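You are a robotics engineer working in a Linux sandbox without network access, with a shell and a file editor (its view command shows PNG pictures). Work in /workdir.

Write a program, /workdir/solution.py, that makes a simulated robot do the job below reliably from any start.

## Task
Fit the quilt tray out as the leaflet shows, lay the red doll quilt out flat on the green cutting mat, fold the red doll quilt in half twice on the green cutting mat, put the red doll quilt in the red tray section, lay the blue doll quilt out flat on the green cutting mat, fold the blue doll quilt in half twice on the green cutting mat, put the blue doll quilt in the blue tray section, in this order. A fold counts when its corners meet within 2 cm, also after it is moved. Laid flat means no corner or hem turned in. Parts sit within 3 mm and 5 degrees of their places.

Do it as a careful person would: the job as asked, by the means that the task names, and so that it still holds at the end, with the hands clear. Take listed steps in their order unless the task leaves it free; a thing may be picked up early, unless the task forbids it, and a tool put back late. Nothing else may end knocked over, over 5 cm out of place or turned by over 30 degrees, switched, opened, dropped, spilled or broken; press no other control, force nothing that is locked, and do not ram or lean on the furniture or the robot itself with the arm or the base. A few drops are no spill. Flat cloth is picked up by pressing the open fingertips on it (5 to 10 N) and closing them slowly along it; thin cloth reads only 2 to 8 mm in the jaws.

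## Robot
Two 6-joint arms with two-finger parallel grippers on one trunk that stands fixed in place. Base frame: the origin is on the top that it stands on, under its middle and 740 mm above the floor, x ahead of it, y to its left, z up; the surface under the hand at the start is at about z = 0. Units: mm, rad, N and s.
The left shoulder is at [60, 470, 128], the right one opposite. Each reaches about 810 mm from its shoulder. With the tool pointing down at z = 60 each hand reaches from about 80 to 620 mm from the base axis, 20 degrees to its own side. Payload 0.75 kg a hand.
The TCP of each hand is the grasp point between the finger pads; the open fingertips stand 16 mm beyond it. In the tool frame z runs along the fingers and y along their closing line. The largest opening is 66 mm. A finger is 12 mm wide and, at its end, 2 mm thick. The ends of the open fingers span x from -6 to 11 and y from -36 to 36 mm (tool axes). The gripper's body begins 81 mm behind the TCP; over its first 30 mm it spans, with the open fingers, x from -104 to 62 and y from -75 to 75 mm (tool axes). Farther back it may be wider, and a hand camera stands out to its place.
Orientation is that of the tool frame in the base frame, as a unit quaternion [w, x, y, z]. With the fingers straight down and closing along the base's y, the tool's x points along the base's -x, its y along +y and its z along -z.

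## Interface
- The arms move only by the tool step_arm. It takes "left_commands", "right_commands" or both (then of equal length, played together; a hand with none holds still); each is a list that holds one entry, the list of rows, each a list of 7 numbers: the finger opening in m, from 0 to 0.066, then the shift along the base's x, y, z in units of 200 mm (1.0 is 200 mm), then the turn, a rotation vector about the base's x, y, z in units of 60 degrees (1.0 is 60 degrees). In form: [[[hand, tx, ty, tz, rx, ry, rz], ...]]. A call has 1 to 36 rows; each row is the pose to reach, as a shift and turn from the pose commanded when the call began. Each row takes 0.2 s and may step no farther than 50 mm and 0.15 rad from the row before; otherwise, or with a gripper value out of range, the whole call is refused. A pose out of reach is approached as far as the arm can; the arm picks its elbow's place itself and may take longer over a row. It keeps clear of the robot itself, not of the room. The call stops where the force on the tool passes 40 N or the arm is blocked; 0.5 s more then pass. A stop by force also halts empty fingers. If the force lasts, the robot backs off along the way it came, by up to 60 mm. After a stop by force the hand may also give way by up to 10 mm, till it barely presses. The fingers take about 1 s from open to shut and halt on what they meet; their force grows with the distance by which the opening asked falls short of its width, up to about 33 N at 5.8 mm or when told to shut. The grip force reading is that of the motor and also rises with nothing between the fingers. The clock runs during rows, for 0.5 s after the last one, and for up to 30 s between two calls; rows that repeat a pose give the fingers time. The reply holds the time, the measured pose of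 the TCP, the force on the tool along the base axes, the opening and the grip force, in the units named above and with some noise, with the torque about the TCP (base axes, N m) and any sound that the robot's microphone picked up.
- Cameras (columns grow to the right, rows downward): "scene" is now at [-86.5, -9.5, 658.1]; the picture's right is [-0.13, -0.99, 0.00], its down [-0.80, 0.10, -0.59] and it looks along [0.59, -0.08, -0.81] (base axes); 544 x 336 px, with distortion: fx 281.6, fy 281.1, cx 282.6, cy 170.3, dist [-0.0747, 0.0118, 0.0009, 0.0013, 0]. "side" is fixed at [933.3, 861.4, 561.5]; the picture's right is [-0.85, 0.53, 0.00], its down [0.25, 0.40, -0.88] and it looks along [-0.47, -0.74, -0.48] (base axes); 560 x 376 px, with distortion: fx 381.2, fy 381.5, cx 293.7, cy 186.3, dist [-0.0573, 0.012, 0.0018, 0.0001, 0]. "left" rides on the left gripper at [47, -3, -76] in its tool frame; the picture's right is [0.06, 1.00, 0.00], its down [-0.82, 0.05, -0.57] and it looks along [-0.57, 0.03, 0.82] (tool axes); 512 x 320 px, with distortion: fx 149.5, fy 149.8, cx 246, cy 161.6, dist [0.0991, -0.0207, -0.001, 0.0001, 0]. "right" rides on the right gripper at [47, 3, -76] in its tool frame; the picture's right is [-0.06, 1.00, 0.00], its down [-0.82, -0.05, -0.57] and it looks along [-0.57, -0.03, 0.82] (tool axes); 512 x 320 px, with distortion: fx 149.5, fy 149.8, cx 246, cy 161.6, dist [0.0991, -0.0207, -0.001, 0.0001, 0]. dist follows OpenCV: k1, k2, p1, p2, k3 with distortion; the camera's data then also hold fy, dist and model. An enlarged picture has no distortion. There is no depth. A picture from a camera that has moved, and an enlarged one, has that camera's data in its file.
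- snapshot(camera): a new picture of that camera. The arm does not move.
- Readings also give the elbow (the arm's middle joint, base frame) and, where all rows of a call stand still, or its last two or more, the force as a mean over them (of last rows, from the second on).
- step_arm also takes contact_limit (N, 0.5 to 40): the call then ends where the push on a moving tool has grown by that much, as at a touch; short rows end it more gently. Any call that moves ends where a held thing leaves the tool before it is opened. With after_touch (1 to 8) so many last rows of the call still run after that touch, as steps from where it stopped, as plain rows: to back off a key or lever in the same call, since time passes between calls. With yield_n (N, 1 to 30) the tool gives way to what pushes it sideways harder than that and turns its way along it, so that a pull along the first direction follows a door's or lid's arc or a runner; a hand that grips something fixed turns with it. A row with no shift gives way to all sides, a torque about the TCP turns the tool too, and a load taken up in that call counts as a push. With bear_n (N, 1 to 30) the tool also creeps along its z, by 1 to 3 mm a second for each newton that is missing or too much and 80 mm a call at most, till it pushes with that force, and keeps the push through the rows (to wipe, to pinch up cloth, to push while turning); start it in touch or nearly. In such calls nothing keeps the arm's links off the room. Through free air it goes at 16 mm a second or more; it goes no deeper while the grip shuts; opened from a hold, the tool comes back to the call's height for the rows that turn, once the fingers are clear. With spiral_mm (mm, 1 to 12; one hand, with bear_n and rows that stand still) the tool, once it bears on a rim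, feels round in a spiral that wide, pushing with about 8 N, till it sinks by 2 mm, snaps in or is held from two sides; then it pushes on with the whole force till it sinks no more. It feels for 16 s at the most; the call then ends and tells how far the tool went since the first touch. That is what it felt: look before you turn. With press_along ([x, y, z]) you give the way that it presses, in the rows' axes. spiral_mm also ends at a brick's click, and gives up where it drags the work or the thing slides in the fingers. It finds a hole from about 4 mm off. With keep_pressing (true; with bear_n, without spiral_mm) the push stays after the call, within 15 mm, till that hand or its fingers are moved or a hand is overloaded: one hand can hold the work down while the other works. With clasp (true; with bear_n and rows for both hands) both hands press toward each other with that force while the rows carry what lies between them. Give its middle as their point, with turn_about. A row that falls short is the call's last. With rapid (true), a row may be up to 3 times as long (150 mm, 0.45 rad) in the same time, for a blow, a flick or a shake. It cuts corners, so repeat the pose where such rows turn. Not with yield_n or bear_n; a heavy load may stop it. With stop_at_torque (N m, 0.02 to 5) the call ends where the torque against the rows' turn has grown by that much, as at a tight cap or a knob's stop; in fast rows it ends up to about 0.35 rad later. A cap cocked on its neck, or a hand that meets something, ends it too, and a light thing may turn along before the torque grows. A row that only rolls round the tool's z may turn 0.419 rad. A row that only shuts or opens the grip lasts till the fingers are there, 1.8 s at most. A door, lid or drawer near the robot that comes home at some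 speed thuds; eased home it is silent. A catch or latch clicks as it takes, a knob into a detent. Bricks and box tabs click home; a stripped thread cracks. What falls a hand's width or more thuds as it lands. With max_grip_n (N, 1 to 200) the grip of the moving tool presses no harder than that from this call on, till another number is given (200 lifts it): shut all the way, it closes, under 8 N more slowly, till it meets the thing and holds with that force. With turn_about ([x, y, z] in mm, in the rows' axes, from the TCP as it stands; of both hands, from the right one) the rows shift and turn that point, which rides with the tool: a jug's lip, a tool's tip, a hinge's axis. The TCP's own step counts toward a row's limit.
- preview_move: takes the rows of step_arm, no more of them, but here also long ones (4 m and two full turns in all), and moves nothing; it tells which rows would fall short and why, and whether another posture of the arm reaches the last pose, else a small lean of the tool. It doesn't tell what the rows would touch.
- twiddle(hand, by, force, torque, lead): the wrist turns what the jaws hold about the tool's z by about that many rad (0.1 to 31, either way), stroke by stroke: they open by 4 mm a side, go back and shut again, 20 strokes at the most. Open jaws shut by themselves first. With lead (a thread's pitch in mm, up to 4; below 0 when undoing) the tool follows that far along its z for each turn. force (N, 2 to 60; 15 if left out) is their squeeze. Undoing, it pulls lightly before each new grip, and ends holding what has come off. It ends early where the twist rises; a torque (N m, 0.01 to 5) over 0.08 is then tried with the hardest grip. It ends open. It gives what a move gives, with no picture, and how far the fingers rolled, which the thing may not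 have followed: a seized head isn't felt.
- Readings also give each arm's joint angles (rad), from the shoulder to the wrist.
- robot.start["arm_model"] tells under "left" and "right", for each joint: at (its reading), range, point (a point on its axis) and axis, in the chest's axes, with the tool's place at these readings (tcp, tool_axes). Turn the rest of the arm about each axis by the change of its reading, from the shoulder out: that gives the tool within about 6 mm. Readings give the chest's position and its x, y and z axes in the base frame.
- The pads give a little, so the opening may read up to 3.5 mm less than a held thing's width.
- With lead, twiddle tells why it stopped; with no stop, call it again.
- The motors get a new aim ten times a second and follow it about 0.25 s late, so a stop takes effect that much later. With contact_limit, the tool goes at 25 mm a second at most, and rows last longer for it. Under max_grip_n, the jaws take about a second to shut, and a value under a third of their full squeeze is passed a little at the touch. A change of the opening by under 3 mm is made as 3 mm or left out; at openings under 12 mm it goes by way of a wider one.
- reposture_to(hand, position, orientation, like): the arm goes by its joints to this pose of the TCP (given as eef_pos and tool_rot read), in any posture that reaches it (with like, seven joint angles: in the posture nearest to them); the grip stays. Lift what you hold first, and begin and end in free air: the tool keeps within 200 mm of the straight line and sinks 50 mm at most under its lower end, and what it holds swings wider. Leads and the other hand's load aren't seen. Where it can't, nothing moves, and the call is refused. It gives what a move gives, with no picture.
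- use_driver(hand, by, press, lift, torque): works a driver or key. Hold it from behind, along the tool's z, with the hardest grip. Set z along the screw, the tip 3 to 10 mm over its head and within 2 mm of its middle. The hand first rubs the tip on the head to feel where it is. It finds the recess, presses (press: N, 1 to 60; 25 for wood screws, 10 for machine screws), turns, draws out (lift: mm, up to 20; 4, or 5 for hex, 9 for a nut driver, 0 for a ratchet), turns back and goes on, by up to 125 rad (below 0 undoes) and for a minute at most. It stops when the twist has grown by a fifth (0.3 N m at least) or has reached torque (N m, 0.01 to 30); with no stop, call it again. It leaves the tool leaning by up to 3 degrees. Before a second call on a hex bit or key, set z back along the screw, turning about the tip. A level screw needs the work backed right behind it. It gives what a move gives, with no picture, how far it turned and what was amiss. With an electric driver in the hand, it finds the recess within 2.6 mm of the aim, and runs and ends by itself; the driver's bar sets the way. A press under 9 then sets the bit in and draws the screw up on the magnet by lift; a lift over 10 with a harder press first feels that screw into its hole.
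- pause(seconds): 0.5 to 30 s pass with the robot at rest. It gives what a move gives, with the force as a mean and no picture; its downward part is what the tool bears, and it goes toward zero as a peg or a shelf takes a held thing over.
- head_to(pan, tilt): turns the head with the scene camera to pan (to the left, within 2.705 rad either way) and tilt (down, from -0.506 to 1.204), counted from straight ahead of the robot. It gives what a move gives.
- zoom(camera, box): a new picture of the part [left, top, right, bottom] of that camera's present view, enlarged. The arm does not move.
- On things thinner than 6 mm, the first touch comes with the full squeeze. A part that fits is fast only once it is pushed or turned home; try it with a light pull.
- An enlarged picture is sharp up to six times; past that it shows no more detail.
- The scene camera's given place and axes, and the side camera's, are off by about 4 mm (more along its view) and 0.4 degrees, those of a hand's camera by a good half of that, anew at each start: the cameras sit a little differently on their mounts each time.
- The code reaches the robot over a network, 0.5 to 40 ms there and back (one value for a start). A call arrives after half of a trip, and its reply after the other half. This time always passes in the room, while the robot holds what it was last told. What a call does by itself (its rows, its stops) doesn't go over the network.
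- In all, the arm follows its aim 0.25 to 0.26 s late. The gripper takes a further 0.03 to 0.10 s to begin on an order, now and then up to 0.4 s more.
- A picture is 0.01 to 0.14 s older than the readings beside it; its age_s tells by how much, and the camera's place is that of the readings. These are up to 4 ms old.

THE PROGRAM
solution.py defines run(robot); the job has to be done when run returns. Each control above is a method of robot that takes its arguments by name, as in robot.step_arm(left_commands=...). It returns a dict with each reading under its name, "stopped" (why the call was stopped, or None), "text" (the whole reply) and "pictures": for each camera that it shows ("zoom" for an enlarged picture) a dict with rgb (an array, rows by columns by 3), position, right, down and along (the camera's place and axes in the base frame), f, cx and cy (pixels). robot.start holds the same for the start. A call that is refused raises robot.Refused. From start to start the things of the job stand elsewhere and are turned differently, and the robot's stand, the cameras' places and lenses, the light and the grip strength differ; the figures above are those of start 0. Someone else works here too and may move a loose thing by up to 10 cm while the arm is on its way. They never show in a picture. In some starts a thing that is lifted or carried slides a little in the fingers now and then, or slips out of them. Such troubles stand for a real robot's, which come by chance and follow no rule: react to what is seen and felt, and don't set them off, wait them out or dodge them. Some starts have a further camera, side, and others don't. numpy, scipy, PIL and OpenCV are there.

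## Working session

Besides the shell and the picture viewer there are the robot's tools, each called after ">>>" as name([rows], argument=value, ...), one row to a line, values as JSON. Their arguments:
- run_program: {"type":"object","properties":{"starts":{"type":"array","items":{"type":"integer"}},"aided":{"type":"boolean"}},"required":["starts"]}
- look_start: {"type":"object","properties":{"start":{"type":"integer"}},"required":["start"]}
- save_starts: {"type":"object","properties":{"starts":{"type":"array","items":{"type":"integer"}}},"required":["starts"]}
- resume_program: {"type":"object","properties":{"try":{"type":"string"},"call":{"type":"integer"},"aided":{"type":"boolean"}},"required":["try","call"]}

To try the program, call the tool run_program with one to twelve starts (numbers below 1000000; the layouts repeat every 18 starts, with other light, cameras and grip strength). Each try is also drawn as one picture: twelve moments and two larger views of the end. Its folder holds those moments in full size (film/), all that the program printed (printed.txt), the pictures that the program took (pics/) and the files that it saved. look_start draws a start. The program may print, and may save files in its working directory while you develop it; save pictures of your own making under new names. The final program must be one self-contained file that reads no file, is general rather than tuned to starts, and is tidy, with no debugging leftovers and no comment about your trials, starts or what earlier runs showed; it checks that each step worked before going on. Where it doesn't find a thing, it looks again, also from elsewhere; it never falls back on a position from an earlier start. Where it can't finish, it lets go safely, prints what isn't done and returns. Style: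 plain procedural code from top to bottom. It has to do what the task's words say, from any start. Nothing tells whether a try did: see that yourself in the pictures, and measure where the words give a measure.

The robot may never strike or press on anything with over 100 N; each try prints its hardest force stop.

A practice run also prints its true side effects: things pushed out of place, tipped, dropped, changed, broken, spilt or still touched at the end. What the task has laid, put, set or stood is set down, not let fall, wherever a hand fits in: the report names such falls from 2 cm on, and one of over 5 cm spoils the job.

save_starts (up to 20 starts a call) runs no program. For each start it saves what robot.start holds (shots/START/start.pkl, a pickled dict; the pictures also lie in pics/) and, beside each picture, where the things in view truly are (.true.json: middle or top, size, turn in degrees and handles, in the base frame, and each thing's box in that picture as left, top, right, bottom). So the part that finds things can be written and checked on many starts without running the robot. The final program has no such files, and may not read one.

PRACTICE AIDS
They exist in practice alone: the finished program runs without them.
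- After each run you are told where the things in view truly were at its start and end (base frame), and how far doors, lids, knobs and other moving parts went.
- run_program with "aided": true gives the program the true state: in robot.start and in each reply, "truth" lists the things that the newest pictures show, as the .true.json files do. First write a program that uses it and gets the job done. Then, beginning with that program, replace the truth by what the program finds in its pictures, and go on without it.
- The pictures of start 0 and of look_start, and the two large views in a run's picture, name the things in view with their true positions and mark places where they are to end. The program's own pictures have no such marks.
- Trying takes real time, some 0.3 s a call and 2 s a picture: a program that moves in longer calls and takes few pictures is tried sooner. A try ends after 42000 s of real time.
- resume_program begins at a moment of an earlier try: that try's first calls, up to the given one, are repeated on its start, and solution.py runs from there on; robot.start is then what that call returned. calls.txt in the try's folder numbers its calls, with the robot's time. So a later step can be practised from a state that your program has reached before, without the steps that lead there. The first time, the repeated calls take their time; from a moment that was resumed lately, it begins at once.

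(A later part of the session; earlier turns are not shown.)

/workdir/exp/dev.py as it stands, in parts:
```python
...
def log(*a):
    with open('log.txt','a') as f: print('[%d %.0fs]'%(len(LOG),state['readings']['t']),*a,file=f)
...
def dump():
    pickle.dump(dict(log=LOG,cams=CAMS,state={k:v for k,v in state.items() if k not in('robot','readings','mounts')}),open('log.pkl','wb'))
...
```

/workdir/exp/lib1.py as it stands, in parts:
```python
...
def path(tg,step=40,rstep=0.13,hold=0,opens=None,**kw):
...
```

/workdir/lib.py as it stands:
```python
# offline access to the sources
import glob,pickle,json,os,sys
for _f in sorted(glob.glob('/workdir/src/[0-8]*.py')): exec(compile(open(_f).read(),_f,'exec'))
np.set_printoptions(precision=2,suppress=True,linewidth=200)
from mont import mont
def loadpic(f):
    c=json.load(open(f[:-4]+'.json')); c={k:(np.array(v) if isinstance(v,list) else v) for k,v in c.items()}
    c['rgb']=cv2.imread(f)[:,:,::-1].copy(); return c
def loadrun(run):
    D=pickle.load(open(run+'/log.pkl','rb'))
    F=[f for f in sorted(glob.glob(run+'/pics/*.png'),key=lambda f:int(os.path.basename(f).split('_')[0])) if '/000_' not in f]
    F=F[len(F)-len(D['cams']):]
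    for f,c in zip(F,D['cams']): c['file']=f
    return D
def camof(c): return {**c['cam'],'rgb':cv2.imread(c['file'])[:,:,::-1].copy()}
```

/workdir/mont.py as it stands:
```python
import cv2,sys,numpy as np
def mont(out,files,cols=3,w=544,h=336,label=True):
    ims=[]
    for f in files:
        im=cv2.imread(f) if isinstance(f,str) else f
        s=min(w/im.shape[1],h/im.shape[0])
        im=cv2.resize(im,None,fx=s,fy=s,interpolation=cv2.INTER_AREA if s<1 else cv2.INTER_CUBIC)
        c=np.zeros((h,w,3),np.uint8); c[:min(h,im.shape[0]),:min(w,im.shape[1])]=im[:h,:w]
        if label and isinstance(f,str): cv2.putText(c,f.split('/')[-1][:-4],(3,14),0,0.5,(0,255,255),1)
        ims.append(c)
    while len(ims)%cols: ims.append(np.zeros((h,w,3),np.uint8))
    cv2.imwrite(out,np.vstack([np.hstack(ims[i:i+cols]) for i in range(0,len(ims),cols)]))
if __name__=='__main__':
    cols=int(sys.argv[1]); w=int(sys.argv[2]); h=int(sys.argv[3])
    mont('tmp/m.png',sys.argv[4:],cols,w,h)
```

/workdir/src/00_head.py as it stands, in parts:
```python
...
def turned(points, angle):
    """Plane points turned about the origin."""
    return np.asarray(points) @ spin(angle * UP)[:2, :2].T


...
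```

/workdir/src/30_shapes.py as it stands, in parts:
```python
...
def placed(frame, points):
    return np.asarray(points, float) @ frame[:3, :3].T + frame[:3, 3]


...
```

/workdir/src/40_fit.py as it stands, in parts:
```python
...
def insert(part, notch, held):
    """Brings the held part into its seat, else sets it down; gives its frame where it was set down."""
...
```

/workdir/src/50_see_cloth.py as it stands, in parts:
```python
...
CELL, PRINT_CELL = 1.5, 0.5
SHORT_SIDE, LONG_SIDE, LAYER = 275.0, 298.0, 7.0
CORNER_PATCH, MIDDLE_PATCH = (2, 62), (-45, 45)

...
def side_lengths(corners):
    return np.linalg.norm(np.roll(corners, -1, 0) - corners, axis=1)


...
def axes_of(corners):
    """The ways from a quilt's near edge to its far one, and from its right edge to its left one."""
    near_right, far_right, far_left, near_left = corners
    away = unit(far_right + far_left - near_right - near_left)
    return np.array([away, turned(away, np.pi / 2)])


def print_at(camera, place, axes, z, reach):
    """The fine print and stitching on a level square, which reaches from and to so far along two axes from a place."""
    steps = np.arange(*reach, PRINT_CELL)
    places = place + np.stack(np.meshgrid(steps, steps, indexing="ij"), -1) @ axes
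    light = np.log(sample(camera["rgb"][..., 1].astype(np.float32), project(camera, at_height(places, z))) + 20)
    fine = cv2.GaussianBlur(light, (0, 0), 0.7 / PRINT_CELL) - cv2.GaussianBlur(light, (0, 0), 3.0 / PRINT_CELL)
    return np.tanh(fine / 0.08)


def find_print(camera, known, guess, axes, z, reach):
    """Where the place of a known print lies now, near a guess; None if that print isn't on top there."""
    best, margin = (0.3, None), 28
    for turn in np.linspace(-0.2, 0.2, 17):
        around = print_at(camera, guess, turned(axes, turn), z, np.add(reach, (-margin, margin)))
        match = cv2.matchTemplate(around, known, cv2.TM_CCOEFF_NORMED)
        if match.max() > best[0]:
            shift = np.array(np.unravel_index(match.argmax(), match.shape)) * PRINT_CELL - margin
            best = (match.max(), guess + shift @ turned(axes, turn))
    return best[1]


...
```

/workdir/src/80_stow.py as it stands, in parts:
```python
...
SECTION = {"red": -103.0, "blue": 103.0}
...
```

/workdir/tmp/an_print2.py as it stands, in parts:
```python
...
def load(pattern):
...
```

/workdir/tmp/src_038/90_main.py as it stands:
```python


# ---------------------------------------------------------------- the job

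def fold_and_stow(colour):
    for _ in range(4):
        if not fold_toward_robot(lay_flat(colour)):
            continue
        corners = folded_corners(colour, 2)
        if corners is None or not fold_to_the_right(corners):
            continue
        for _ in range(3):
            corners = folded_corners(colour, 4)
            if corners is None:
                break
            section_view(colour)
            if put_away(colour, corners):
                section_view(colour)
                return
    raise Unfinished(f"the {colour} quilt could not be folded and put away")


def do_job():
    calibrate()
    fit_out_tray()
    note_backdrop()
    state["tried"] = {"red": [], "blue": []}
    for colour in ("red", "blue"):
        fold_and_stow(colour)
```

```bash
cd /workdir && python3 - <<'E'
def sub(f,a,b):
    s=open(f).read(); assert s.count(a)==1,(f,a,s.count(a)); open(f,'w').write(s.replace(a,b))
sub('src/50_see_cloth.py','CORNER_PATCH, MIDDLE_PATCH = (2, 62), (-45, 45)','CORNER_PATCH, MIDDLE_PATCH = (-2, 62), (-45, 45)')
sub('src/50_see_cloth.py','''which reaches from and to so far along two axes from a place."""''','''which reaches from and to so far along two axes from a place.

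    Lines along those axes are left out, since they look alike all the way.
    """''')
sub('src/50_see_cloth.py','''    return np.tanh(fine / 0.08)
''','''    fine = np.tanh(fine / 0.08)
    for axis in (0, 1):
        fine -= ndimage.gaussian_filter1d(fine, 11.0 / PRINT_CELL, axis=axis)
    return fine
''')
sub('src/50_see_cloth.py','best, margin = (0.3, None), 28','best, margin = (0.26, None), 28')
E
cat > tmp/an_new.py <<'E'
import sys,time; sys.path.insert(0,'/workdir/tmp'); sys.path.insert(0,'/workdir')
import lib
from lib import *
from truth import T
_mt=cv2.matchTemplate; QS=[]
def _m(*a): r=_mt(*a); QS.append(float(r.max())); return r
cv2.matchTemplate=_m
rows=pickle.load(open('tmp/rows.pkl','rb')); out=[]; packs=[]; allf1=[]
for run in T:
    D=loadrun('runs/'+run); pr=[];n=0; offs=[]
    for e in D['state']['events']:
        if e['kind']=='lay_flat': pr=[];n=0; offs=[]
        if e['kind']=='corner_print': pr.append(e)
        if e['kind']=='corner_offset':
            p=pr[n]; n+=1; lower,h2,z=e['args']; QS.clear(); t=time.time()
            u=find_print(camof(D['cams'][e['k']]),print_at(camof(D['cams'][p['k']]),*p['args'],LAYER,CORNER_PATCH),lower,h2,z,CORNER_PATCH)
            offs.append(np.full(2,np.inf) if u is None else h2@(u-lower)); allf1.append((n,*offs[-1],max(QS)))
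        if e['kind']=='folded_corners': fc=e
        if e['kind']=='lies_in_section':
            r=[r for r in rows if r[0]==run and r[1]==e['colour']][0]; out.append((run[-2:]+e['colour'][0],np.array(offs),r[3],r[4]))
            c=fc['r']; known=print_at(camof(D['cams'][fc['k']]),c.mean(0),axes_of(c),4*LAYER,MIDDLE_PATCH)
            tray=D['state']['tray']; packs.append((known,camof(D['cams'][e['k']]),placed(tray,[SECTION[e['colour']],-5,34]),np.array([tray[:2,1],-tray[:2,0]])))
print('time',time.time()-t)
def q(k,p): QS.clear(); find_print(p[1],k,p[2][:2],p[3],p[2][2],MIDDLE_PATCH); return round(max(QS),2)
print('stowed q',[q(p[0],p) for p in packs]); print('null q',[q(packs[i-1][0],p) for i,p in enumerate(packs)],[q(np.rot90(p[0]).copy(),p) for i,p in enumerate(packs)])
pickle.dump((out,np.array(allf1)),open('tmp/new.pkl','wb'))
E
python3 tmp/an_new.py
```

```text
time 0.2150099277496338
stowed q [0.68, 0.74, 0.65, 0.68, 0.27, 0.46, 0.27, 0.46, 0.71, 0.71, 0.42, 0.69, 0.63, 0.58, 0.18, 0.48, 0.55, 0.8, 0.5, 0.74, 0.6, 0.66, 0.52, 0.7]
null q [0.1, 0.14, 0.12, 0.16, 0.14, 0.13, 0.11, 0.14, 0.17, 0.13, 0.11, 0.12, 0.11, 0.12, 0.1, 0.13, 0.16, 0.14, 0.13, 0.15, 0.15, 0.12, 0.11, 0.13] [0.15, 0.38, 0.15, 0.17, 0.11, 0.21, 0.12, 0.16, 0.15, 0.38, 0.14, 0.3, 0.15, 0.24, 0.11, 0.17, 0.16, 0.12, 0.14, 0.14, 0.14, 0.35, 0.16, 0.32]
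```

```bash
cd /workdir && python3 - <<'E'
def sub(f,a,b):
    s=open(f).read(); assert s.count(a)==1,(f,a,s.count(a)); open(f,'w').write(s.replace(a,b))
sub('src/50_see_cloth.py','fine -= ndimage','fine -= 0.7 * ndimage')
sub('src/50_see_cloth.py','Lines along those axes are left out, since','Lines along those axes are toned down, since')
sub('src/50_see_cloth.py','best, margin = (0.26, None), 28','best, margin = (0.28, None), 28')
E
python3 tmp/an_new.py; python3 - <<'E'
import pickle,numpy as np
np.set_printoptions(precision=1,suppress=True,linewidth=200)
out,A=pickle.load(open('/workdir/tmp/new.pkl','rb'))
for n in (1,2,3): a=A[A[:,0]==n]; print(n,a[:,1:3].round().tolist(),np.sort(a[:,3])[:4].round(2).tolist())
O=np.array([o[1] for o in out]); d=np.array([o[2] for o in out]); sp=np.array([o[3] for o in out])
for name,y,x in (('L2',d[:,0],O[:,1]),('L3-L4',d[:,1]-d[:,2],O[:,0]),('L4',d[:,2],O[:,2,::-1])):
    for k in (0,1):
        p=np.polyfit(x[:,k],y[:,k],1); print(name,'xy'[k],'meas mean %.1f sd %.1f'%(x[:,k].mean(),x[:,k].std()),'final mean %.1f sd %.1f'%(y[:,k].mean(),y[:,k].std()),'slope %.2f'%p[0],'res %.1f'%np.std(y[:,k]-np.polyval(p,x[:,k])))
X=np.c_[O.reshape(len(O),6),np.ones(len(O))]
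for name,y in (('L2x',d[:,0,0]),('L2y',d[:,0,1]),('L34x',d[:,1,0]-d[:,2,0]),('L34y',d[:,1,1]-d[:,2,1]),('L4x',d[:,2,0]),('L4y',d[:,2,1])):
    c=np.linalg.lstsq(X,y,rcond=None)[0]; print(name,c.round(2).tolist(),'res %.1f'%np.std(y-X@c))
E
```

```text
time 0.21715402603149414
stowed q [0.69, 0.74, 0.66, 0.69, 0.62, 0.47, 0.56, 0.46, 0.73, 0.72, 0.43, 0.7, 0.64, 0.58, 0.48, 0.49, 0.56, 0.81, 0.51, 0.75, 0.61, 0.68, 0.54, 0.71]
null q [0.1, 0.13, 0.11, 0.16, 0.14, 0.1, 0.11, 0.09, 0.17, 0.12, 0.11, 0.12, 0.11, 0.11, 0.09, 0.09, 0.15, 0.14, 0.13, 0.14, 0.14, 0.11, 0.1, 0.12] [0.14, 0.37, 0.14, 0.17, 0.07, 0.21, 0.12, 0.15, 0.14, 0.37, 0.14, 0.29, 0.15, 0.24, 0.07, 0.18, 0.15, 0.12, 0.14, 0.14, 0.14, 0.33, 0.15, 0.3]
1 [[-4.0, 14.0], [-3.0, 12.0], [1.0, 10.0], [15.0, 11.0], [4.0, 8.0], [-3.0, 12.0], [4.0, 14.0], [1.0, 11.0], [10.0, 15.0], [-4.0, 10.0], [-7.0, 15.0], [1.0, 11.0], [4.0, 11.0], [-3.0, 15.0], [13.0, 14.0], [8.0, 8.0], [-2.0, 11.0], [1.0, 11.0], [7.0, 12.0], [13.0, 7.0], [3.0, 3.0], [-3.0, 11.0], [-3.0, 16.0], [-1.0, 10.0], [12.0, 12.0], [3.0, 7.0], [-1.0, 13.0], [-1.0, 8.0], [0.0, 9.0], [-5.0, 11.0], [0.0, 7.0], [-0.0, 7.0], [-1.0, 13.0], [1.0, 11.0], [5.0, 4.0], [0.0, 8.0], [2.0, 9.0]] [0.33, 0.38, 0.39, 0.39]
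2 [[-2.0, -4.0], [-2.0, -3.0], [2.0, -8.0], [-5.0, -5.0], [0.0, -8.0], [inf, inf], [4.0, -2.0], [-3.0, -5.0], [-2.0, -3.0], [-2.0, -4.0], [-0.0, -4.0], [5.0, -2.0], [-5.0, 0.0], [-1.0, -1.0], [-5.0, -3.0], [-2.0, -1.0], [9.0, -5.0], [-2.0, -4.0], [6.0, -7.0], [4.0, -8.0], [3.0, -5.0], [3.0, -1.0], [-1.0, -2.0], [1.0, -6.0], [-3.0, -3.0], [1.0, -5.0], [-1.0, -6.0], [-1.0, -6.0], [-2.0, -0.0], [3.0, -7.0], [-0.0, -3.0], [-1.0, -2.0], [1.0, -3.0]] [0.26, 0.3, 0.38, 0.39]
3 [[-0.0, -1.0], [inf, inf], [-6.0, -0.0], [-1.0, 1.0], [-2.0, 1.0], [16.0, 6.0], [0.0, -2.0], [1.0, 2.0], [-1.0, -1.0], [3.0, 14.0], [3.0, -1.0], [-1.0, 1.0], [-5.0, -1.0], [-2.0, 2.0], [-5.0, 9.0], [-0.0, 1.0], [-4.0, 2.0], [0.0, 0.0], [-2.0, -1.0], [-2.0, 7.0], [2.0, 3.0], [-1.0, -1.0], [-1.0, -1.0], [-2.0, 0.0], [-0.0, 3.0], [-3.0, -2.0]] [0.23, 0.33, 0.34, 0.37]
L2 x meas mean 0.0 sd 3.0 final mean -1.9 sd 4.2 slope 0.78 res 3.5
L2 y meas mean -3.9 sd 2.3 final mean -8.9 sd 3.9 slope 0.94 res 3.2
L3-L4 x meas mean 0.7 sd 4.5 final mean 4.6 sd 5.0 slope 0.93 res 2.7
L3-L4 y meas mean 10.8 sd 2.5 final mean -11.3 sd 3.7 slope 0.83 res 3.1
L4 x meas mean 1.1 sd 2.8 final mean -1.5 sd 3.7 slope 0.79 res 2.9
L4 y meas mean -0.6 sd 4.1 final mean 1.4 sd 3.9 slope 0.63 res 2.9
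L2x [0.22, 0.45, 0.5, -0.41, -0.25, 0.33, -9.01] res 2.9
L2y [-0.14, -0.06, 0.22, 1.16, 0.22, -0.29, -3.12] res 2.9
L34x [0.89, -0.16, 0.11, -0.04, -0.08, -0.32, 5.78] res 2.4
L34y [-0.23, 0.88, -0.13, 0.03, -0.34, 0.31, -21.07] res 2.8
L4x [-0.06, -0.15, 0.17, -0.36, -0.02, 0.82, -2.12] res 2.6
L4y [0.06, -0.35, 0.31, 0.32, 0.81, -0.37, 7.25] res 2.5
```

```bash
cd /workdir && cat > tmp/mc.py <<'E'
import pickle,numpy as np
np.set_printoptions(precision=1,suppress=True,linewidth=200)
out,A=pickle.load(open('/workdir/tmp/new.pkl','rb'))
O=np.array([o[1] for o in out]); d=np.array([o[2] for o in out]); sp=np.array([o[3] for o in out])
def pred(O): return np.concatenate([O[:,1]+[-2,-5],O[:,0]+[4,-22],0.75*O[:,2,::-1]+[-2.3,1.9]],1)
def spread(V):
    P=np.stack([0*V[:,:2],V[:,:2],V[:,2:4]+V[:,4:],V[:,4:]],1); return np.linalg.norm(P[:,:,None]-P[:,None],axis=3).max((1,2))
Y=np.c_[d[:,0],d[:,1]-d[:,2],d[:,2]]; res=Y-pred(O); print(res.mean(0),res.std(0)); print(np.corrcoef(res.T).round(1))
print(sorted(zip(spread(pred(O)).round(1).tolist(),sp.round(1).tolist())))
rng=np.random.default_rng(0); N=200000; ok=np.isfinite(A[:,1]); 
L=A[ok&(A[:,0]==1),1:3]; R=A[ok&(A[:,0]==2),1:3]; F=A[ok&(A[:,0]==3),1:3]
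for name,dl,dr,df in (('now',(0,0),(0,0),(0,0)),('shift',(-3.5,1),(1.5,-1),(0,0)),('shift2',(-3.5,1),(1.5,-1),(-1.5,1.5))):
    M=np.stack([L[rng.integers(len(L),size=N)]+dl,R[rng.integers(len(R),size=N)]+dr,F[rng.integers(len(F),size=N)]+df],1)+rng.normal(0,0.7,(N,3,2))
    p=pred(M); s=spread(p); t=spread(p+rng.multivariate_normal(np.zeros(6),np.cov(res.T),N))
    print(name,*['| thr %.0f acc %.2f fail %.3f mean %.1f'%(th,np.mean(s<th),np.mean(t[s<th]>20),t[s<th].mean()) for th in (13,14,15,16,18,99)])
E
python3 tmp/mc.py
```

```text
[ 0.1  0.  -0.2 -0.1 -0.  -0. ] [3.5 3.2 2.7 3.1 2.9 3. ]
[[ 1.  -0.5 -0.4  0.3  0.  -0.3]
 [-0.5  1.   0.4 -0.5 -0.1  0.5]
 [-0.4  0.4  1.  -0.5 -0.2  0.5]
 [ 0.3 -0.5 -0.5  1.   0.1 -0.6]
 [ 0.  -0.1 -0.2  0.1  1.  -0.2]
 [-0.3  0.5  0.5 -0.6 -0.2  1. ]]
[(9.7, 10.0), (11.1, 11.4), (11.1, 14.6), (11.3, 13.3), (11.6, 16.6), (12.1, 12.0), (12.3, 15.3), (12.9, 15.3), (13.4, 16.0), (14.0, 15.8), (14.1, 13.0), (14.2, 12.5), (14.2, 16.3), (14.4, 14.3), (14.4, 15.0), (14.4, 15.6), (15.1, 14.3), (15.2, 15.6), (15.9, 20.2), (16.3, 13.6), (16.4, 13.9), (18.6, 20.6), (24.1, 22.2), (24.3, 19.3)]
now | thr 13 acc 0.33 fail 0.026 mean 13.7 | thr 14 acc 0.43 fail 0.036 mean 14.1 | thr 15 acc 0.54 fail 0.051 mean 14.6 | thr 16 acc 0.64 fail 0.070 mean 15.0 | thr 18 acc 0.75 fail 0.103 mean 15.5 | thr 99 acc 1.00 fail 0.251 mean 17.2
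shift | thr 13 acc 0.39 fail 0.025 mean 13.8 | thr 14 acc 0.51 fail 0.034 mean 14.2 | thr 15 acc 0.63 fail 0.047 mean 14.6 | thr 16 acc 0.73 fail 0.064 mean 14.9 | thr 18 acc 0.85 fail 0.097 mean 15.4 | thr 99 acc 1.00 fail 0.179 mean 16.4
shift2 | thr 13 acc 0.41 fail 0.022 mean 13.7 | thr 14 acc 0.53 fail 0.032 mean 14.1 | thr 15 acc 0.65 fail 0.047 mean 14.6 | thr 16 acc 0.74 fail 0.063 mean 14.9 | thr 18 acc 0.84 fail 0.091 mean 15.3 | thr 99 acc 1.00 fail 0.179 mean 16.3
```

```bash
cd /workdir && cat > tmp/an_stage.py <<'E'
import sys; sys.path.insert(0,'/workdir')
from lib import *
rows=[]
for run in sorted(glob.glob('runs/05[68]_start*'))+sorted(glob.glob(sys.argv[1]) if len(sys.argv)>1 else []):
    try: st=pickle.load(open(run+'/log.pkl','rb'))['state']
    except: continue
    seq=[]; 
    for e in st.get('events',[]):
        if e['kind']=='lay_flat': seq=[]; F=e['r']; Cf=e['C']
        seq.append(e)
        if e['kind']=='lies_in_section' and e['C'] is not None:
            idx=[np.argmin(np.linalg.norm(Cf[:,:2]-c,axis=1)) for c in F]  # near right, far right, far left, near left
            i2,i1,i4,i3=idx; w=side_lengths(F)[1]
            def vec(C,away): 
                ax=np.array([turned(away,-np.pi/2),away]); return np.r_[ax@(C[i2,:2]-C[i1,:2]),ax@(C[i3,:2]-C[i4,:2]),ax@(C[i4,:2]-C[i1,:2])]
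            fc=[x for x in seq if x['kind']=='folded_corners' and x['r'] is not None]; offs=[x for x in seq if x['kind']=='corner_offset']
            f2=[x for x in seq if x['kind']=='fold_by_end'][0]; a2=axes_of([x for x in fc if x['t']<f2['t']][-1]['r'])[0]; a4=axes_of(fc[-1]['r'])[0]
            O=np.array([x['r'] for x in offs]); p=np.r_[O[1]+[-2,-5],O[0]+[4,-22],O[2,::-1]]
            g=lambda k:[x for x in seq if x['kind']==k]
            if not g('clin'): continue
            S=[p,vec(offs[2]['C'],a2),vec(fc[-1]['C'],a4),vec(g('clin')[0]['C'],a4),vec(g('clshut')[0]['C'],a4),vec(g('paend')[0]['C'],st['tray'][:2,1]) if g('paend') else p*np.nan,vec(e['C'],st['tray'][:2,1])]
            if abs(S[-1]).max()<40: rows.append((run[5:],e['colour'],w,np.array(S)))
S=np.array([r[3] for r in rows if r[2]>286]); print(len(rows),len(S)); names='pred afterF2 slid clin clshut paend stowed'.split()
for k in range(7): print('%-8s'%names[k],'mean',np.nanmean(S[:,k],0).round(1),'| step sd',np.nanstd(S[:,k]-S[:,k-1],0).round(1) if k else '','| to end sd',np.nanstd(S[:,-1]-S[:,k],0).round(1))
E
python3 tmp/an_stage.py
```

```text
18 10
pred     mean [  0.6  -8.6   5.7 -11.4  -0.9  -0.2] | step sd  | to end sd [3.2 2.9 3.6 4.9 2.3 2.6]
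afterF2  mean [-1.1 -3.6  0.4 -5.3  2.5 -0.1] | step sd [2.1 1.  3.5 4.4 2.6 1. ] | to end sd [2.2 2.2 1.5 1.8 1.2 2.8]
slid     mean [-0.7 -3.8  0.4 -5.5  3.   0.4] | step sd [0.6 0.6 0.7 0.6 0.8 0.7] | to end sd [2.2 2.  1.3 1.7 1.6 2.5]
clin     mean [-6.  -6.   3.6 -6.1 -8.6 -0.5] | step sd [2.2 0.5 0.7 0.6 1.8 1.2] | to end sd [2.7 2.1 1.4 1.5 1.3 2.4]
clshut   mean [ -6.3  -6.2   3.   -9.8 -11.1   3.5] | step sd [2.3 1.1 1.8 4.4 1.4 4.9] | to end sd [3.7 1.5 2.5 3.9 2.3 6.2]
paend    mean [ -4.   -7.    4.7 -15.3 -13.3  14.4] | step sd [2.9 2.  1.3 3.2 2.7 2.8] | to end sd [5.9 2.4 3.3 6.7 3.8 7.9]
stowed   mean [ -0.9  -9.4   4.4 -11.   -1.1   1. ] | step sd [5.9 2.4 3.3 6.7 3.8 7.9] | to end sd [0. 0. 0. 0. 0. 0.]
```

```bash
cd /workdir && python3 - <<'E'
import pickle,numpy as np
np.set_printoptions(precision=1,suppress=True,linewidth=200)
out,A=pickle.load(open('/workdir/tmp/new.pkl','rb'))
O=np.array([o[1] for o in out]); d=np.array([o[2] for o in out])
x=O[:,0,1]+O[:,1,1]; y=d[:,0,1]+d[:,1,1]-d[:,2,1]
print(sorted(zip(x.round(1).tolist(),y.round().tolist())))
k=y<-10; print(np.polyfit(x[k],y[k],1),y[k].std())
# what explains the asymmetry left over?
Aa=(d[:,0,1]-(d[:,1,1]-d[:,2,1]))/2; S=(O[:,0,1]-O[:,1,1])/2
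import sys; sys.path.insert(0,'/workdir/tmp'); sys.path.insert(0,'/workdir')
from lib import *
from truth import T
F=[]
for run in T:
    st=pickle.load(open('runs/'+run+'/log.pkl','rb'))['state']; last={}
    for e in st['events']:
        last[e['kind']]=e
        if e['kind']=='lies_in_section':
            c=last['folded_corners']['r']; aw,lf=axes_of(c); sl=side_lengths(c).reshape(2,2).mean(0)
            tip=last['clshut']['tools']['right'][0]
            F.append([last['f2shut']['gap']['left'],last['f2end']['gap']['left'],last['clshut']['gap']['right'],last['paend']['gap']['right'],sl[0],sl[1],(tip[:2]-c[[0,3]].mean(0))@aw,(tip[:2]-c[[0,3]].mean(0))@lf,tip[2],last['paend']['tools']['right'][0][2],e['colour']=='red',st['mat'][1]])
F=np.array(F,float); names='f2gap f2gapend clgap pagap depth width clampin clampside clampz endz red my'.split()
def pred(O): return np.concatenate([O[:,1]+[-2,-5],O[:,0]+[4,-22],0.75*O[:,2,::-1]+[-2.3,1.9]],1)
res=np.c_[d[:,0],d[:,1]-d[:,2],d[:,2]]-pred(O); res=np.c_[res,(res[:,1]-res[:,3]+res[:,5])/3]
print('corr with L2x L2y L34x L34y L4x L4y Amode')
for n,f in zip(names,F.T): print('%-9s %.1f sd %.1f'%(n,f.mean(),f.std()),np.array([np.corrcoef(f,r)[0,1] for r in res.T]).round(2).tolist())
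E
```

```text
[(2.0, -19.0), (2.8, -26.0), (2.9, -23.0), (3.0, -19.0), (3.7, -22.0), (4.2, -24.0), (5.0, -22.0), (5.1, -26.0), (5.1, -23.0), (5.6, -21.0), (5.7, -19.0), (6.1, -18.0), (6.4, -23.0), (6.5, -19.0), (6.9, -20.0), (7.0, -18.0), (8.0, -20.0), (8.5, -21.0), (9.7, -20.0), (10.0, -21.0), (10.8, -17.0), (10.9, -20.0), (12.7, -20.0), (15.5, -3.0)]
[  0.4 -23.3] 2.3846993807174943
corr with L2x L2y L34x L34y L4x L4y Amode
f2gap     7.4 sd 0.5 [-0.08, 0.35, -0.18, 0.03, -0.13, -0.09, 0.1]
f2gapend  6.8 sd 0.4 [-0.2, 0.26, 0.03, 0.11, -0.32, 0.07, 0.09]
clgap     11.0 sd 0.6 [0.01, -0.06, -0.05, 0.31, -0.23, -0.29, -0.26]
pagap     10.7 sd 0.5 [0.03, -0.03, 0.04, 0.21, -0.25, -0.21, -0.18]
depth     149.9 sd 2.4 [-0.07, 0.17, 0.31, -0.33, 0.11, 0.24, 0.3]
width     139.2 sd 4.4 [0.11, -0.09, 0.13, -0.16, 0.08, 0.21, 0.11]
clampin   47.5 sd 2.1 [-0.15, 0.01, -0.1, 0.11, 0.19, -0.12, -0.08]
clampside 2.0 sd 0.9 [-0.07, 0.31, 0.04, -0.2, -0.17, 0.0, 0.21]
clampz    14.8 sd 1.3 [0.09, -0.23, 0.06, -0.12, 0.28, 0.27, 0.06]
endz      25.0 sd 1.3 [-0.25, -0.02, 0.01, -0.03, 0.17, 0.09, 0.04]
red       0.5 sd 0.5 [0.2, 0.12, -0.17, 0.12, -0.04, -0.22, -0.08]
my        -28.5 sd 25.7 [0.17, -0.17, -0.15, 0.2, -0.32, -0.36, -0.29]
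```

```bash
cd /workdir && cat src/70_fold.py && cat src/90_main.py && cat build.sh
```

```text
# ---------------------------------------------------------------- folding

HEM_BITE, HEM_INSET, END_BITE, END_INSET = 40.0, 22.0, 32.0, 60.0
# The fingers stop so far short of the lower hem, since the cloth that they hold unrolls when they let go.
HEM_SHORT = {"left": 35.5, "right": 32.0}
# The upper layer ends up inside the second fold and creeps out at both ends, so it is laid to the right.
CREEP, HEM_ASIDE = {"left": 19.5, "right": 5.5}, 8.0
# The way over of the strip's end: share of the way, and height as a share of it.
ARC = ((0.03, 0.09), (0.12, 0.22), (0.3, 0.35), (0.5, 0.39), (0.7, 0.33), (0.88, 0.19), (0.97, 0.08), (1, 0))
# Where on the mat a quilt of two and of four layers is worked on, and the bearing of its far end there.
WORK_PLACE = {2: ((-22, 46), 0.61), 4: ((-70, 100), np.pi / 2)}


def lower_corners(colour, guess):
    """The left and right end of a hem that lies on the mat near a guess, while the rest is held up.

    None where it isn't seen whole, as with a corner tucked under.
    """
    hem, away = guess.mean(0), turned(unit(guess[0] - guess[1]), -np.pi / 2)
    camera = zoom("scene", square_around(hem + 40 * away, 190))
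    depth = (table_cells() - hem) @ away
    mask = largest(quilt_mask(camera, colour) & (depth < 90))
    if mask.sum() * CELL ** 2 < 6000:
        return None
    outline = outline_of(camera, largest(mask & (depth < np.percentile(depth[mask], 5) + 65)), LAYER)
    ends = turned(four_corners(turned(outline, -bearing(away))), bearing(away))[[3, 0]]
    blunt = np.linalg.norm(outline[:, None] - ends, axis=2).min(0).max()
    wider = np.linalg.norm(ends[0] - ends[1]) - np.linalg.norm(guess[0] - guess[1])
    return ends if max(blunt, abs(wider)) < 10.5 else None


def let_fall_toward(away):
    """Opens both hands while their lower fingers stay in place, and draws them out."""
    commands, openings = {}, np.linspace(0, 36, 8)
    for hand in HANDS:
        closing = tool_axes(where(hand))[:, 1]
        closing = closing * np.sign(closing[:2] @ away)
        rows = rows_along(hand, [where(hand) + np.r_[closing * width / 2, 0, 0, 0] for width in openings])
        commands[hand + "_commands"] = [[[width / 1000, *row[1:]] for width, row in zip(openings[1:], rows)]]
        state["opening"][hand] = openings[-1]
    call("step_arm", **commands)
    draw_back(HANDS)


def fold_by_hem(colour, corners):
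    """Hangs a flat quilt from its near hem, lays its lower half down away from the robot and the upper half back on it.

    Gives the left and right end of the lower hem, or None where that failed.
    """
    (away, leftward), near = axes_of(corners), dict(zip(HANDS, corners[[3, 0]]))
    held = pinch({hand: (np.r_[near[hand] + HEM_BITE * away - SIDE[hand] * HEM_INSET * leftward, 0,
                               bearing(-SIDE[hand] * leftward), 0, 0], away) for hand in HANDS}, HEM_BITE + 12)
    insets, width = [(where(hand)[:2] - near[hand]) @ leftward for hand in HANDS], span()
    if not lift_hem(held):
        return None
    drop, half = SHORT_SIDE - HEM_BITE - 2, SHORT_SIDE / 2 - HEM_BITE - 2
    hem = state["mat"][:2] + [-85 - SHORT_SIDE / 4, 20]

    def station(x, z, tilt):
        return facing(hem + [x, width / 2], hem + [x, -width / 2], z, tilt)

    carry([station(10, 200, 0), station(-7, drop + 25, -0.2)], rest=3)
    way = ((23, drop - 8, -0.3), (85, drop - 30, -0.3), (130, 0.68 * drop, -0.3), (SHORT_SIDE / 2 + 18, half + 8, -0.2))
    carry([station(*place) for place in way], step=22)
    guess = hem + np.array([[0, LONG_SIDE / 2], [0, -LONG_SIDE / 2]])
    seen = lower_corners(colour, guess)
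    lower = guess if seen is None else seen
    leftward = unit(lower[0] - lower[1])
    away = turned(leftward, -np.pi / 2)
    ends = [end + (inset - HEM_ASIDE) * leftward + HEM_SHORT[hand] * away for hand, end, inset in zip(HANDS, lower, insets)]
    way = ((1.0, 0.95, 0), (0.55, 0.8, 0.2), (0.22, 0.55, 0.3), (0.07, 0.3, 0.71))
    carry([facing(*(ends + share * half * away), height * half, tilt) for share, height, tilt in way], step=15)
    for _ in range(2):
        carry([facing(*ends, 20.0, 0.7)], step=5, rest=1)
    kept = len(holding(HANDS)) == 2
    let_fall_toward(away)
    state["let go at"] = hem + SHORT_SIDE * away
    return seen if kept else None


def folded_corners(colour, layers):
    """The corners of a neatly folded quilt's outline, or None; its near end is the one toward the robot's right."""
    outline = quilt_outline(colour, 8 + 4 * layers)
    if outline is None:
        return None
    along = (WORK_PLACE[2][1] + WORK_PLACE[4][1]) / 2
    corners = turned(four_corners(turned(outline, -along)), along)
    depth, width = side_lengths(corners).reshape(2, 2).mean(0)
    least, most = (SHORT_SIDE - 15, LONG_SIDE + 24) if layers == 2 else (120, 178)
    return corners if least < depth < most and 120 < width < 170 and roughness(outline, corners) < 18 else None


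def come_down_on(colour, layers, press):
    """Slides a folded quilt to its work place and presses on it there; gives its corners, or None if it isn't neat."""
    place, along = WORK_PLACE[layers]
    for _ in range(6):
        corners = folded_corners(colour, layers)
        if corners is None:
            break
        goal, turn = state["mat"][:2] + place, along - bearing(axes_of(corners)[0])
        if np.linalg.norm(goal - corners.mean(0)) > 20 or abs(turn) > 0.15:
            slide(corners, layers, goal, turn)
        elif press(corners):
            return corners
    return None


def tilted(point, away, tilt):
    """The left hand's pose that closes along a way and tilts along it; it leans aside as its reach needs."""
    for aside in np.arange(0, 0.9, 0.03):
        pose = np.r_[point, bearing(away) - np.pi / 2, tilt * away + aside * turned(away, -np.pi / 2)]
        if wrist_distance("left", pose) < WRIST_REACH:
            break
    return pose


def end_grasp(corners):
    away, leftward = axes_of(corners)
    scoop = tilted(at_height(corners[2] - END_INSET * leftward - END_BITE * away, 0), away, -0.45)
    return {"left": (scoop + np.r_[0, 0, 0, 0, 0.45 * away], -away)}


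def press_far_end(corners):
    return press_open(end_grasp(corners), END_BITE + 15, 10.0, 4.5)


def fold_by_end(colour, corners):
    """Scoops up the once folded quilt's far end, on which the left hand presses, and lays it on the near end.

    Gives the lower corner at the open side, or None where that failed.
    """
    away, leftward = axes_of(corners)
    close_on(end_grasp(corners), END_BITE + 15, 10.0)
    if gap("left") < 3.5:
        let_go(["left"], 40.0)
        return None
    start = where("left")[:3]
    inset = (corners[2] - start[:2]) @ leftward
    short = END_BITE if gap("left") > 5.5 else END_BITE - 11

    def arc(corner):
        end = at_height(corner - inset * leftward + short * away, 27.0)
        return [tilted(start + share * (end - start) + height * np.linalg.norm(end - start) * UP, away,
                       np.interp(share, (0, 0.3, 1), (-0.45, 0, 0.35))) for share, height in ARC]

    move({"left": arc(corners[3])[:4]}, step=20)
    seen = lower_corners(colour, corners[[3, 0]])
    lower = corners[3] if seen is None else seen[0]
    way = arc(lower)
    move({"left": [*way[4:-1], raised(way[-1], 9)]}, step=20)
    for _ in range(2):
        move({"left": way[-1]}, step=4, rest=1)
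    kept = holding(["left"])
    let_go(["left"], 26.0)
    return lower if kept else None


def fold_twice(colour, corners, allowance):
    """Folds a flat quilt in half twice; tells whether its corners came together well enough to bear being moved."""
    away, leftward = axes_of(corners)
    prints = [corner_print(corners[3], np.array([away, -leftward])), corner_print(corners[0], np.array([away, leftward]))]
    far_print = corner_print(corners[2], np.array([-leftward, -away]))
    lower = fold_by_hem(colour, corners)
    if lower is None:
        return False
    leftward = unit(lower[0] - lower[1])
    for hand, known, end in zip(HANDS, prints, lower):
        offset = corner_offset(known, end, np.array([turned(leftward, -np.pi / 2), -SIDE[hand] * leftward]), 2 * LAYER)
        if np.linalg.norm(offset - [0, CREEP[hand]]) > 14 + allowance:
            return False
    corners = come_down_on(colour, 2, press_far_end)
    lower = None if corners is None else fold_by_end(colour, corners)
    if lower is None:
        return False
    offset = corner_offset(far_print, lower, axes_of(corners) * [[1], [-1]], 3 * LAYER)
    return np.linalg.norm(offset - [3, 0]) < 10 + allowance


# ---------------------------------------------------------------- the job

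def fold_and_put_away(colour):
    """Starts afresh from a flat quilt whenever a step comes out badly, and is a little less strict each time."""
    for attempt in range(10):
        if fold_twice(colour, lay_flat(colour), 1.2 * attempt) and put_away(colour):
            return
    raise Unfinished(f"the {colour} quilt did not stay neatly folded")


def let_go_safely():
    """Lowers whatever the hands hold till it rests, lets go of it and takes them clear."""
    held = holding([hand for hand in HANDS if state["opening"][hand] == 0])
    if held:
        move({hand: raised(where(hand), 10 - where(hand)[2]) for hand in held}, step=8, contact_limit=10)
        let_go(held, WIDE_OPEN)
    park()


def run(robot):
    begin(robot)
    to_do = ["fit out the tray", "fold and put away the red quilt", "fold and put away the blue quilt"]
    try:
        calibrate()
        fit_out_tray()
        note_backdrop()
        to_do.pop(0)
        for colour in ("red", "blue"):
            fold_and_put_away(colour)
            to_do.pop(0)
    except (Unfinished, robot.Refused) as trouble:
        print(f"Stopped: {trouble}. Not done: {'; '.join(to_do)}.")
        let_go_safely()
    else:
        print("The tray is fitted out, and both quilts lie folded in their sections.")
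#!/bin/bash
# build.sh expN  -> dev build ; build.sh expN r -> resume build ; build.sh -> final build
cd /workdir
if [ -z "$1" ]; then cat src/*.py > solution.py; elif [ -z "$2" ]; then cat src/*.py exp/dev.py exp/devc.py exp/$1.py > solution.py; else cat src/*.py exp/dev.py exp/resume_state.py exp/devc.py exp/$1.py > solution.py; fi
python3 -c "import ast;ast.parse(open('solution.py').read())" && wc -l solution.py
```

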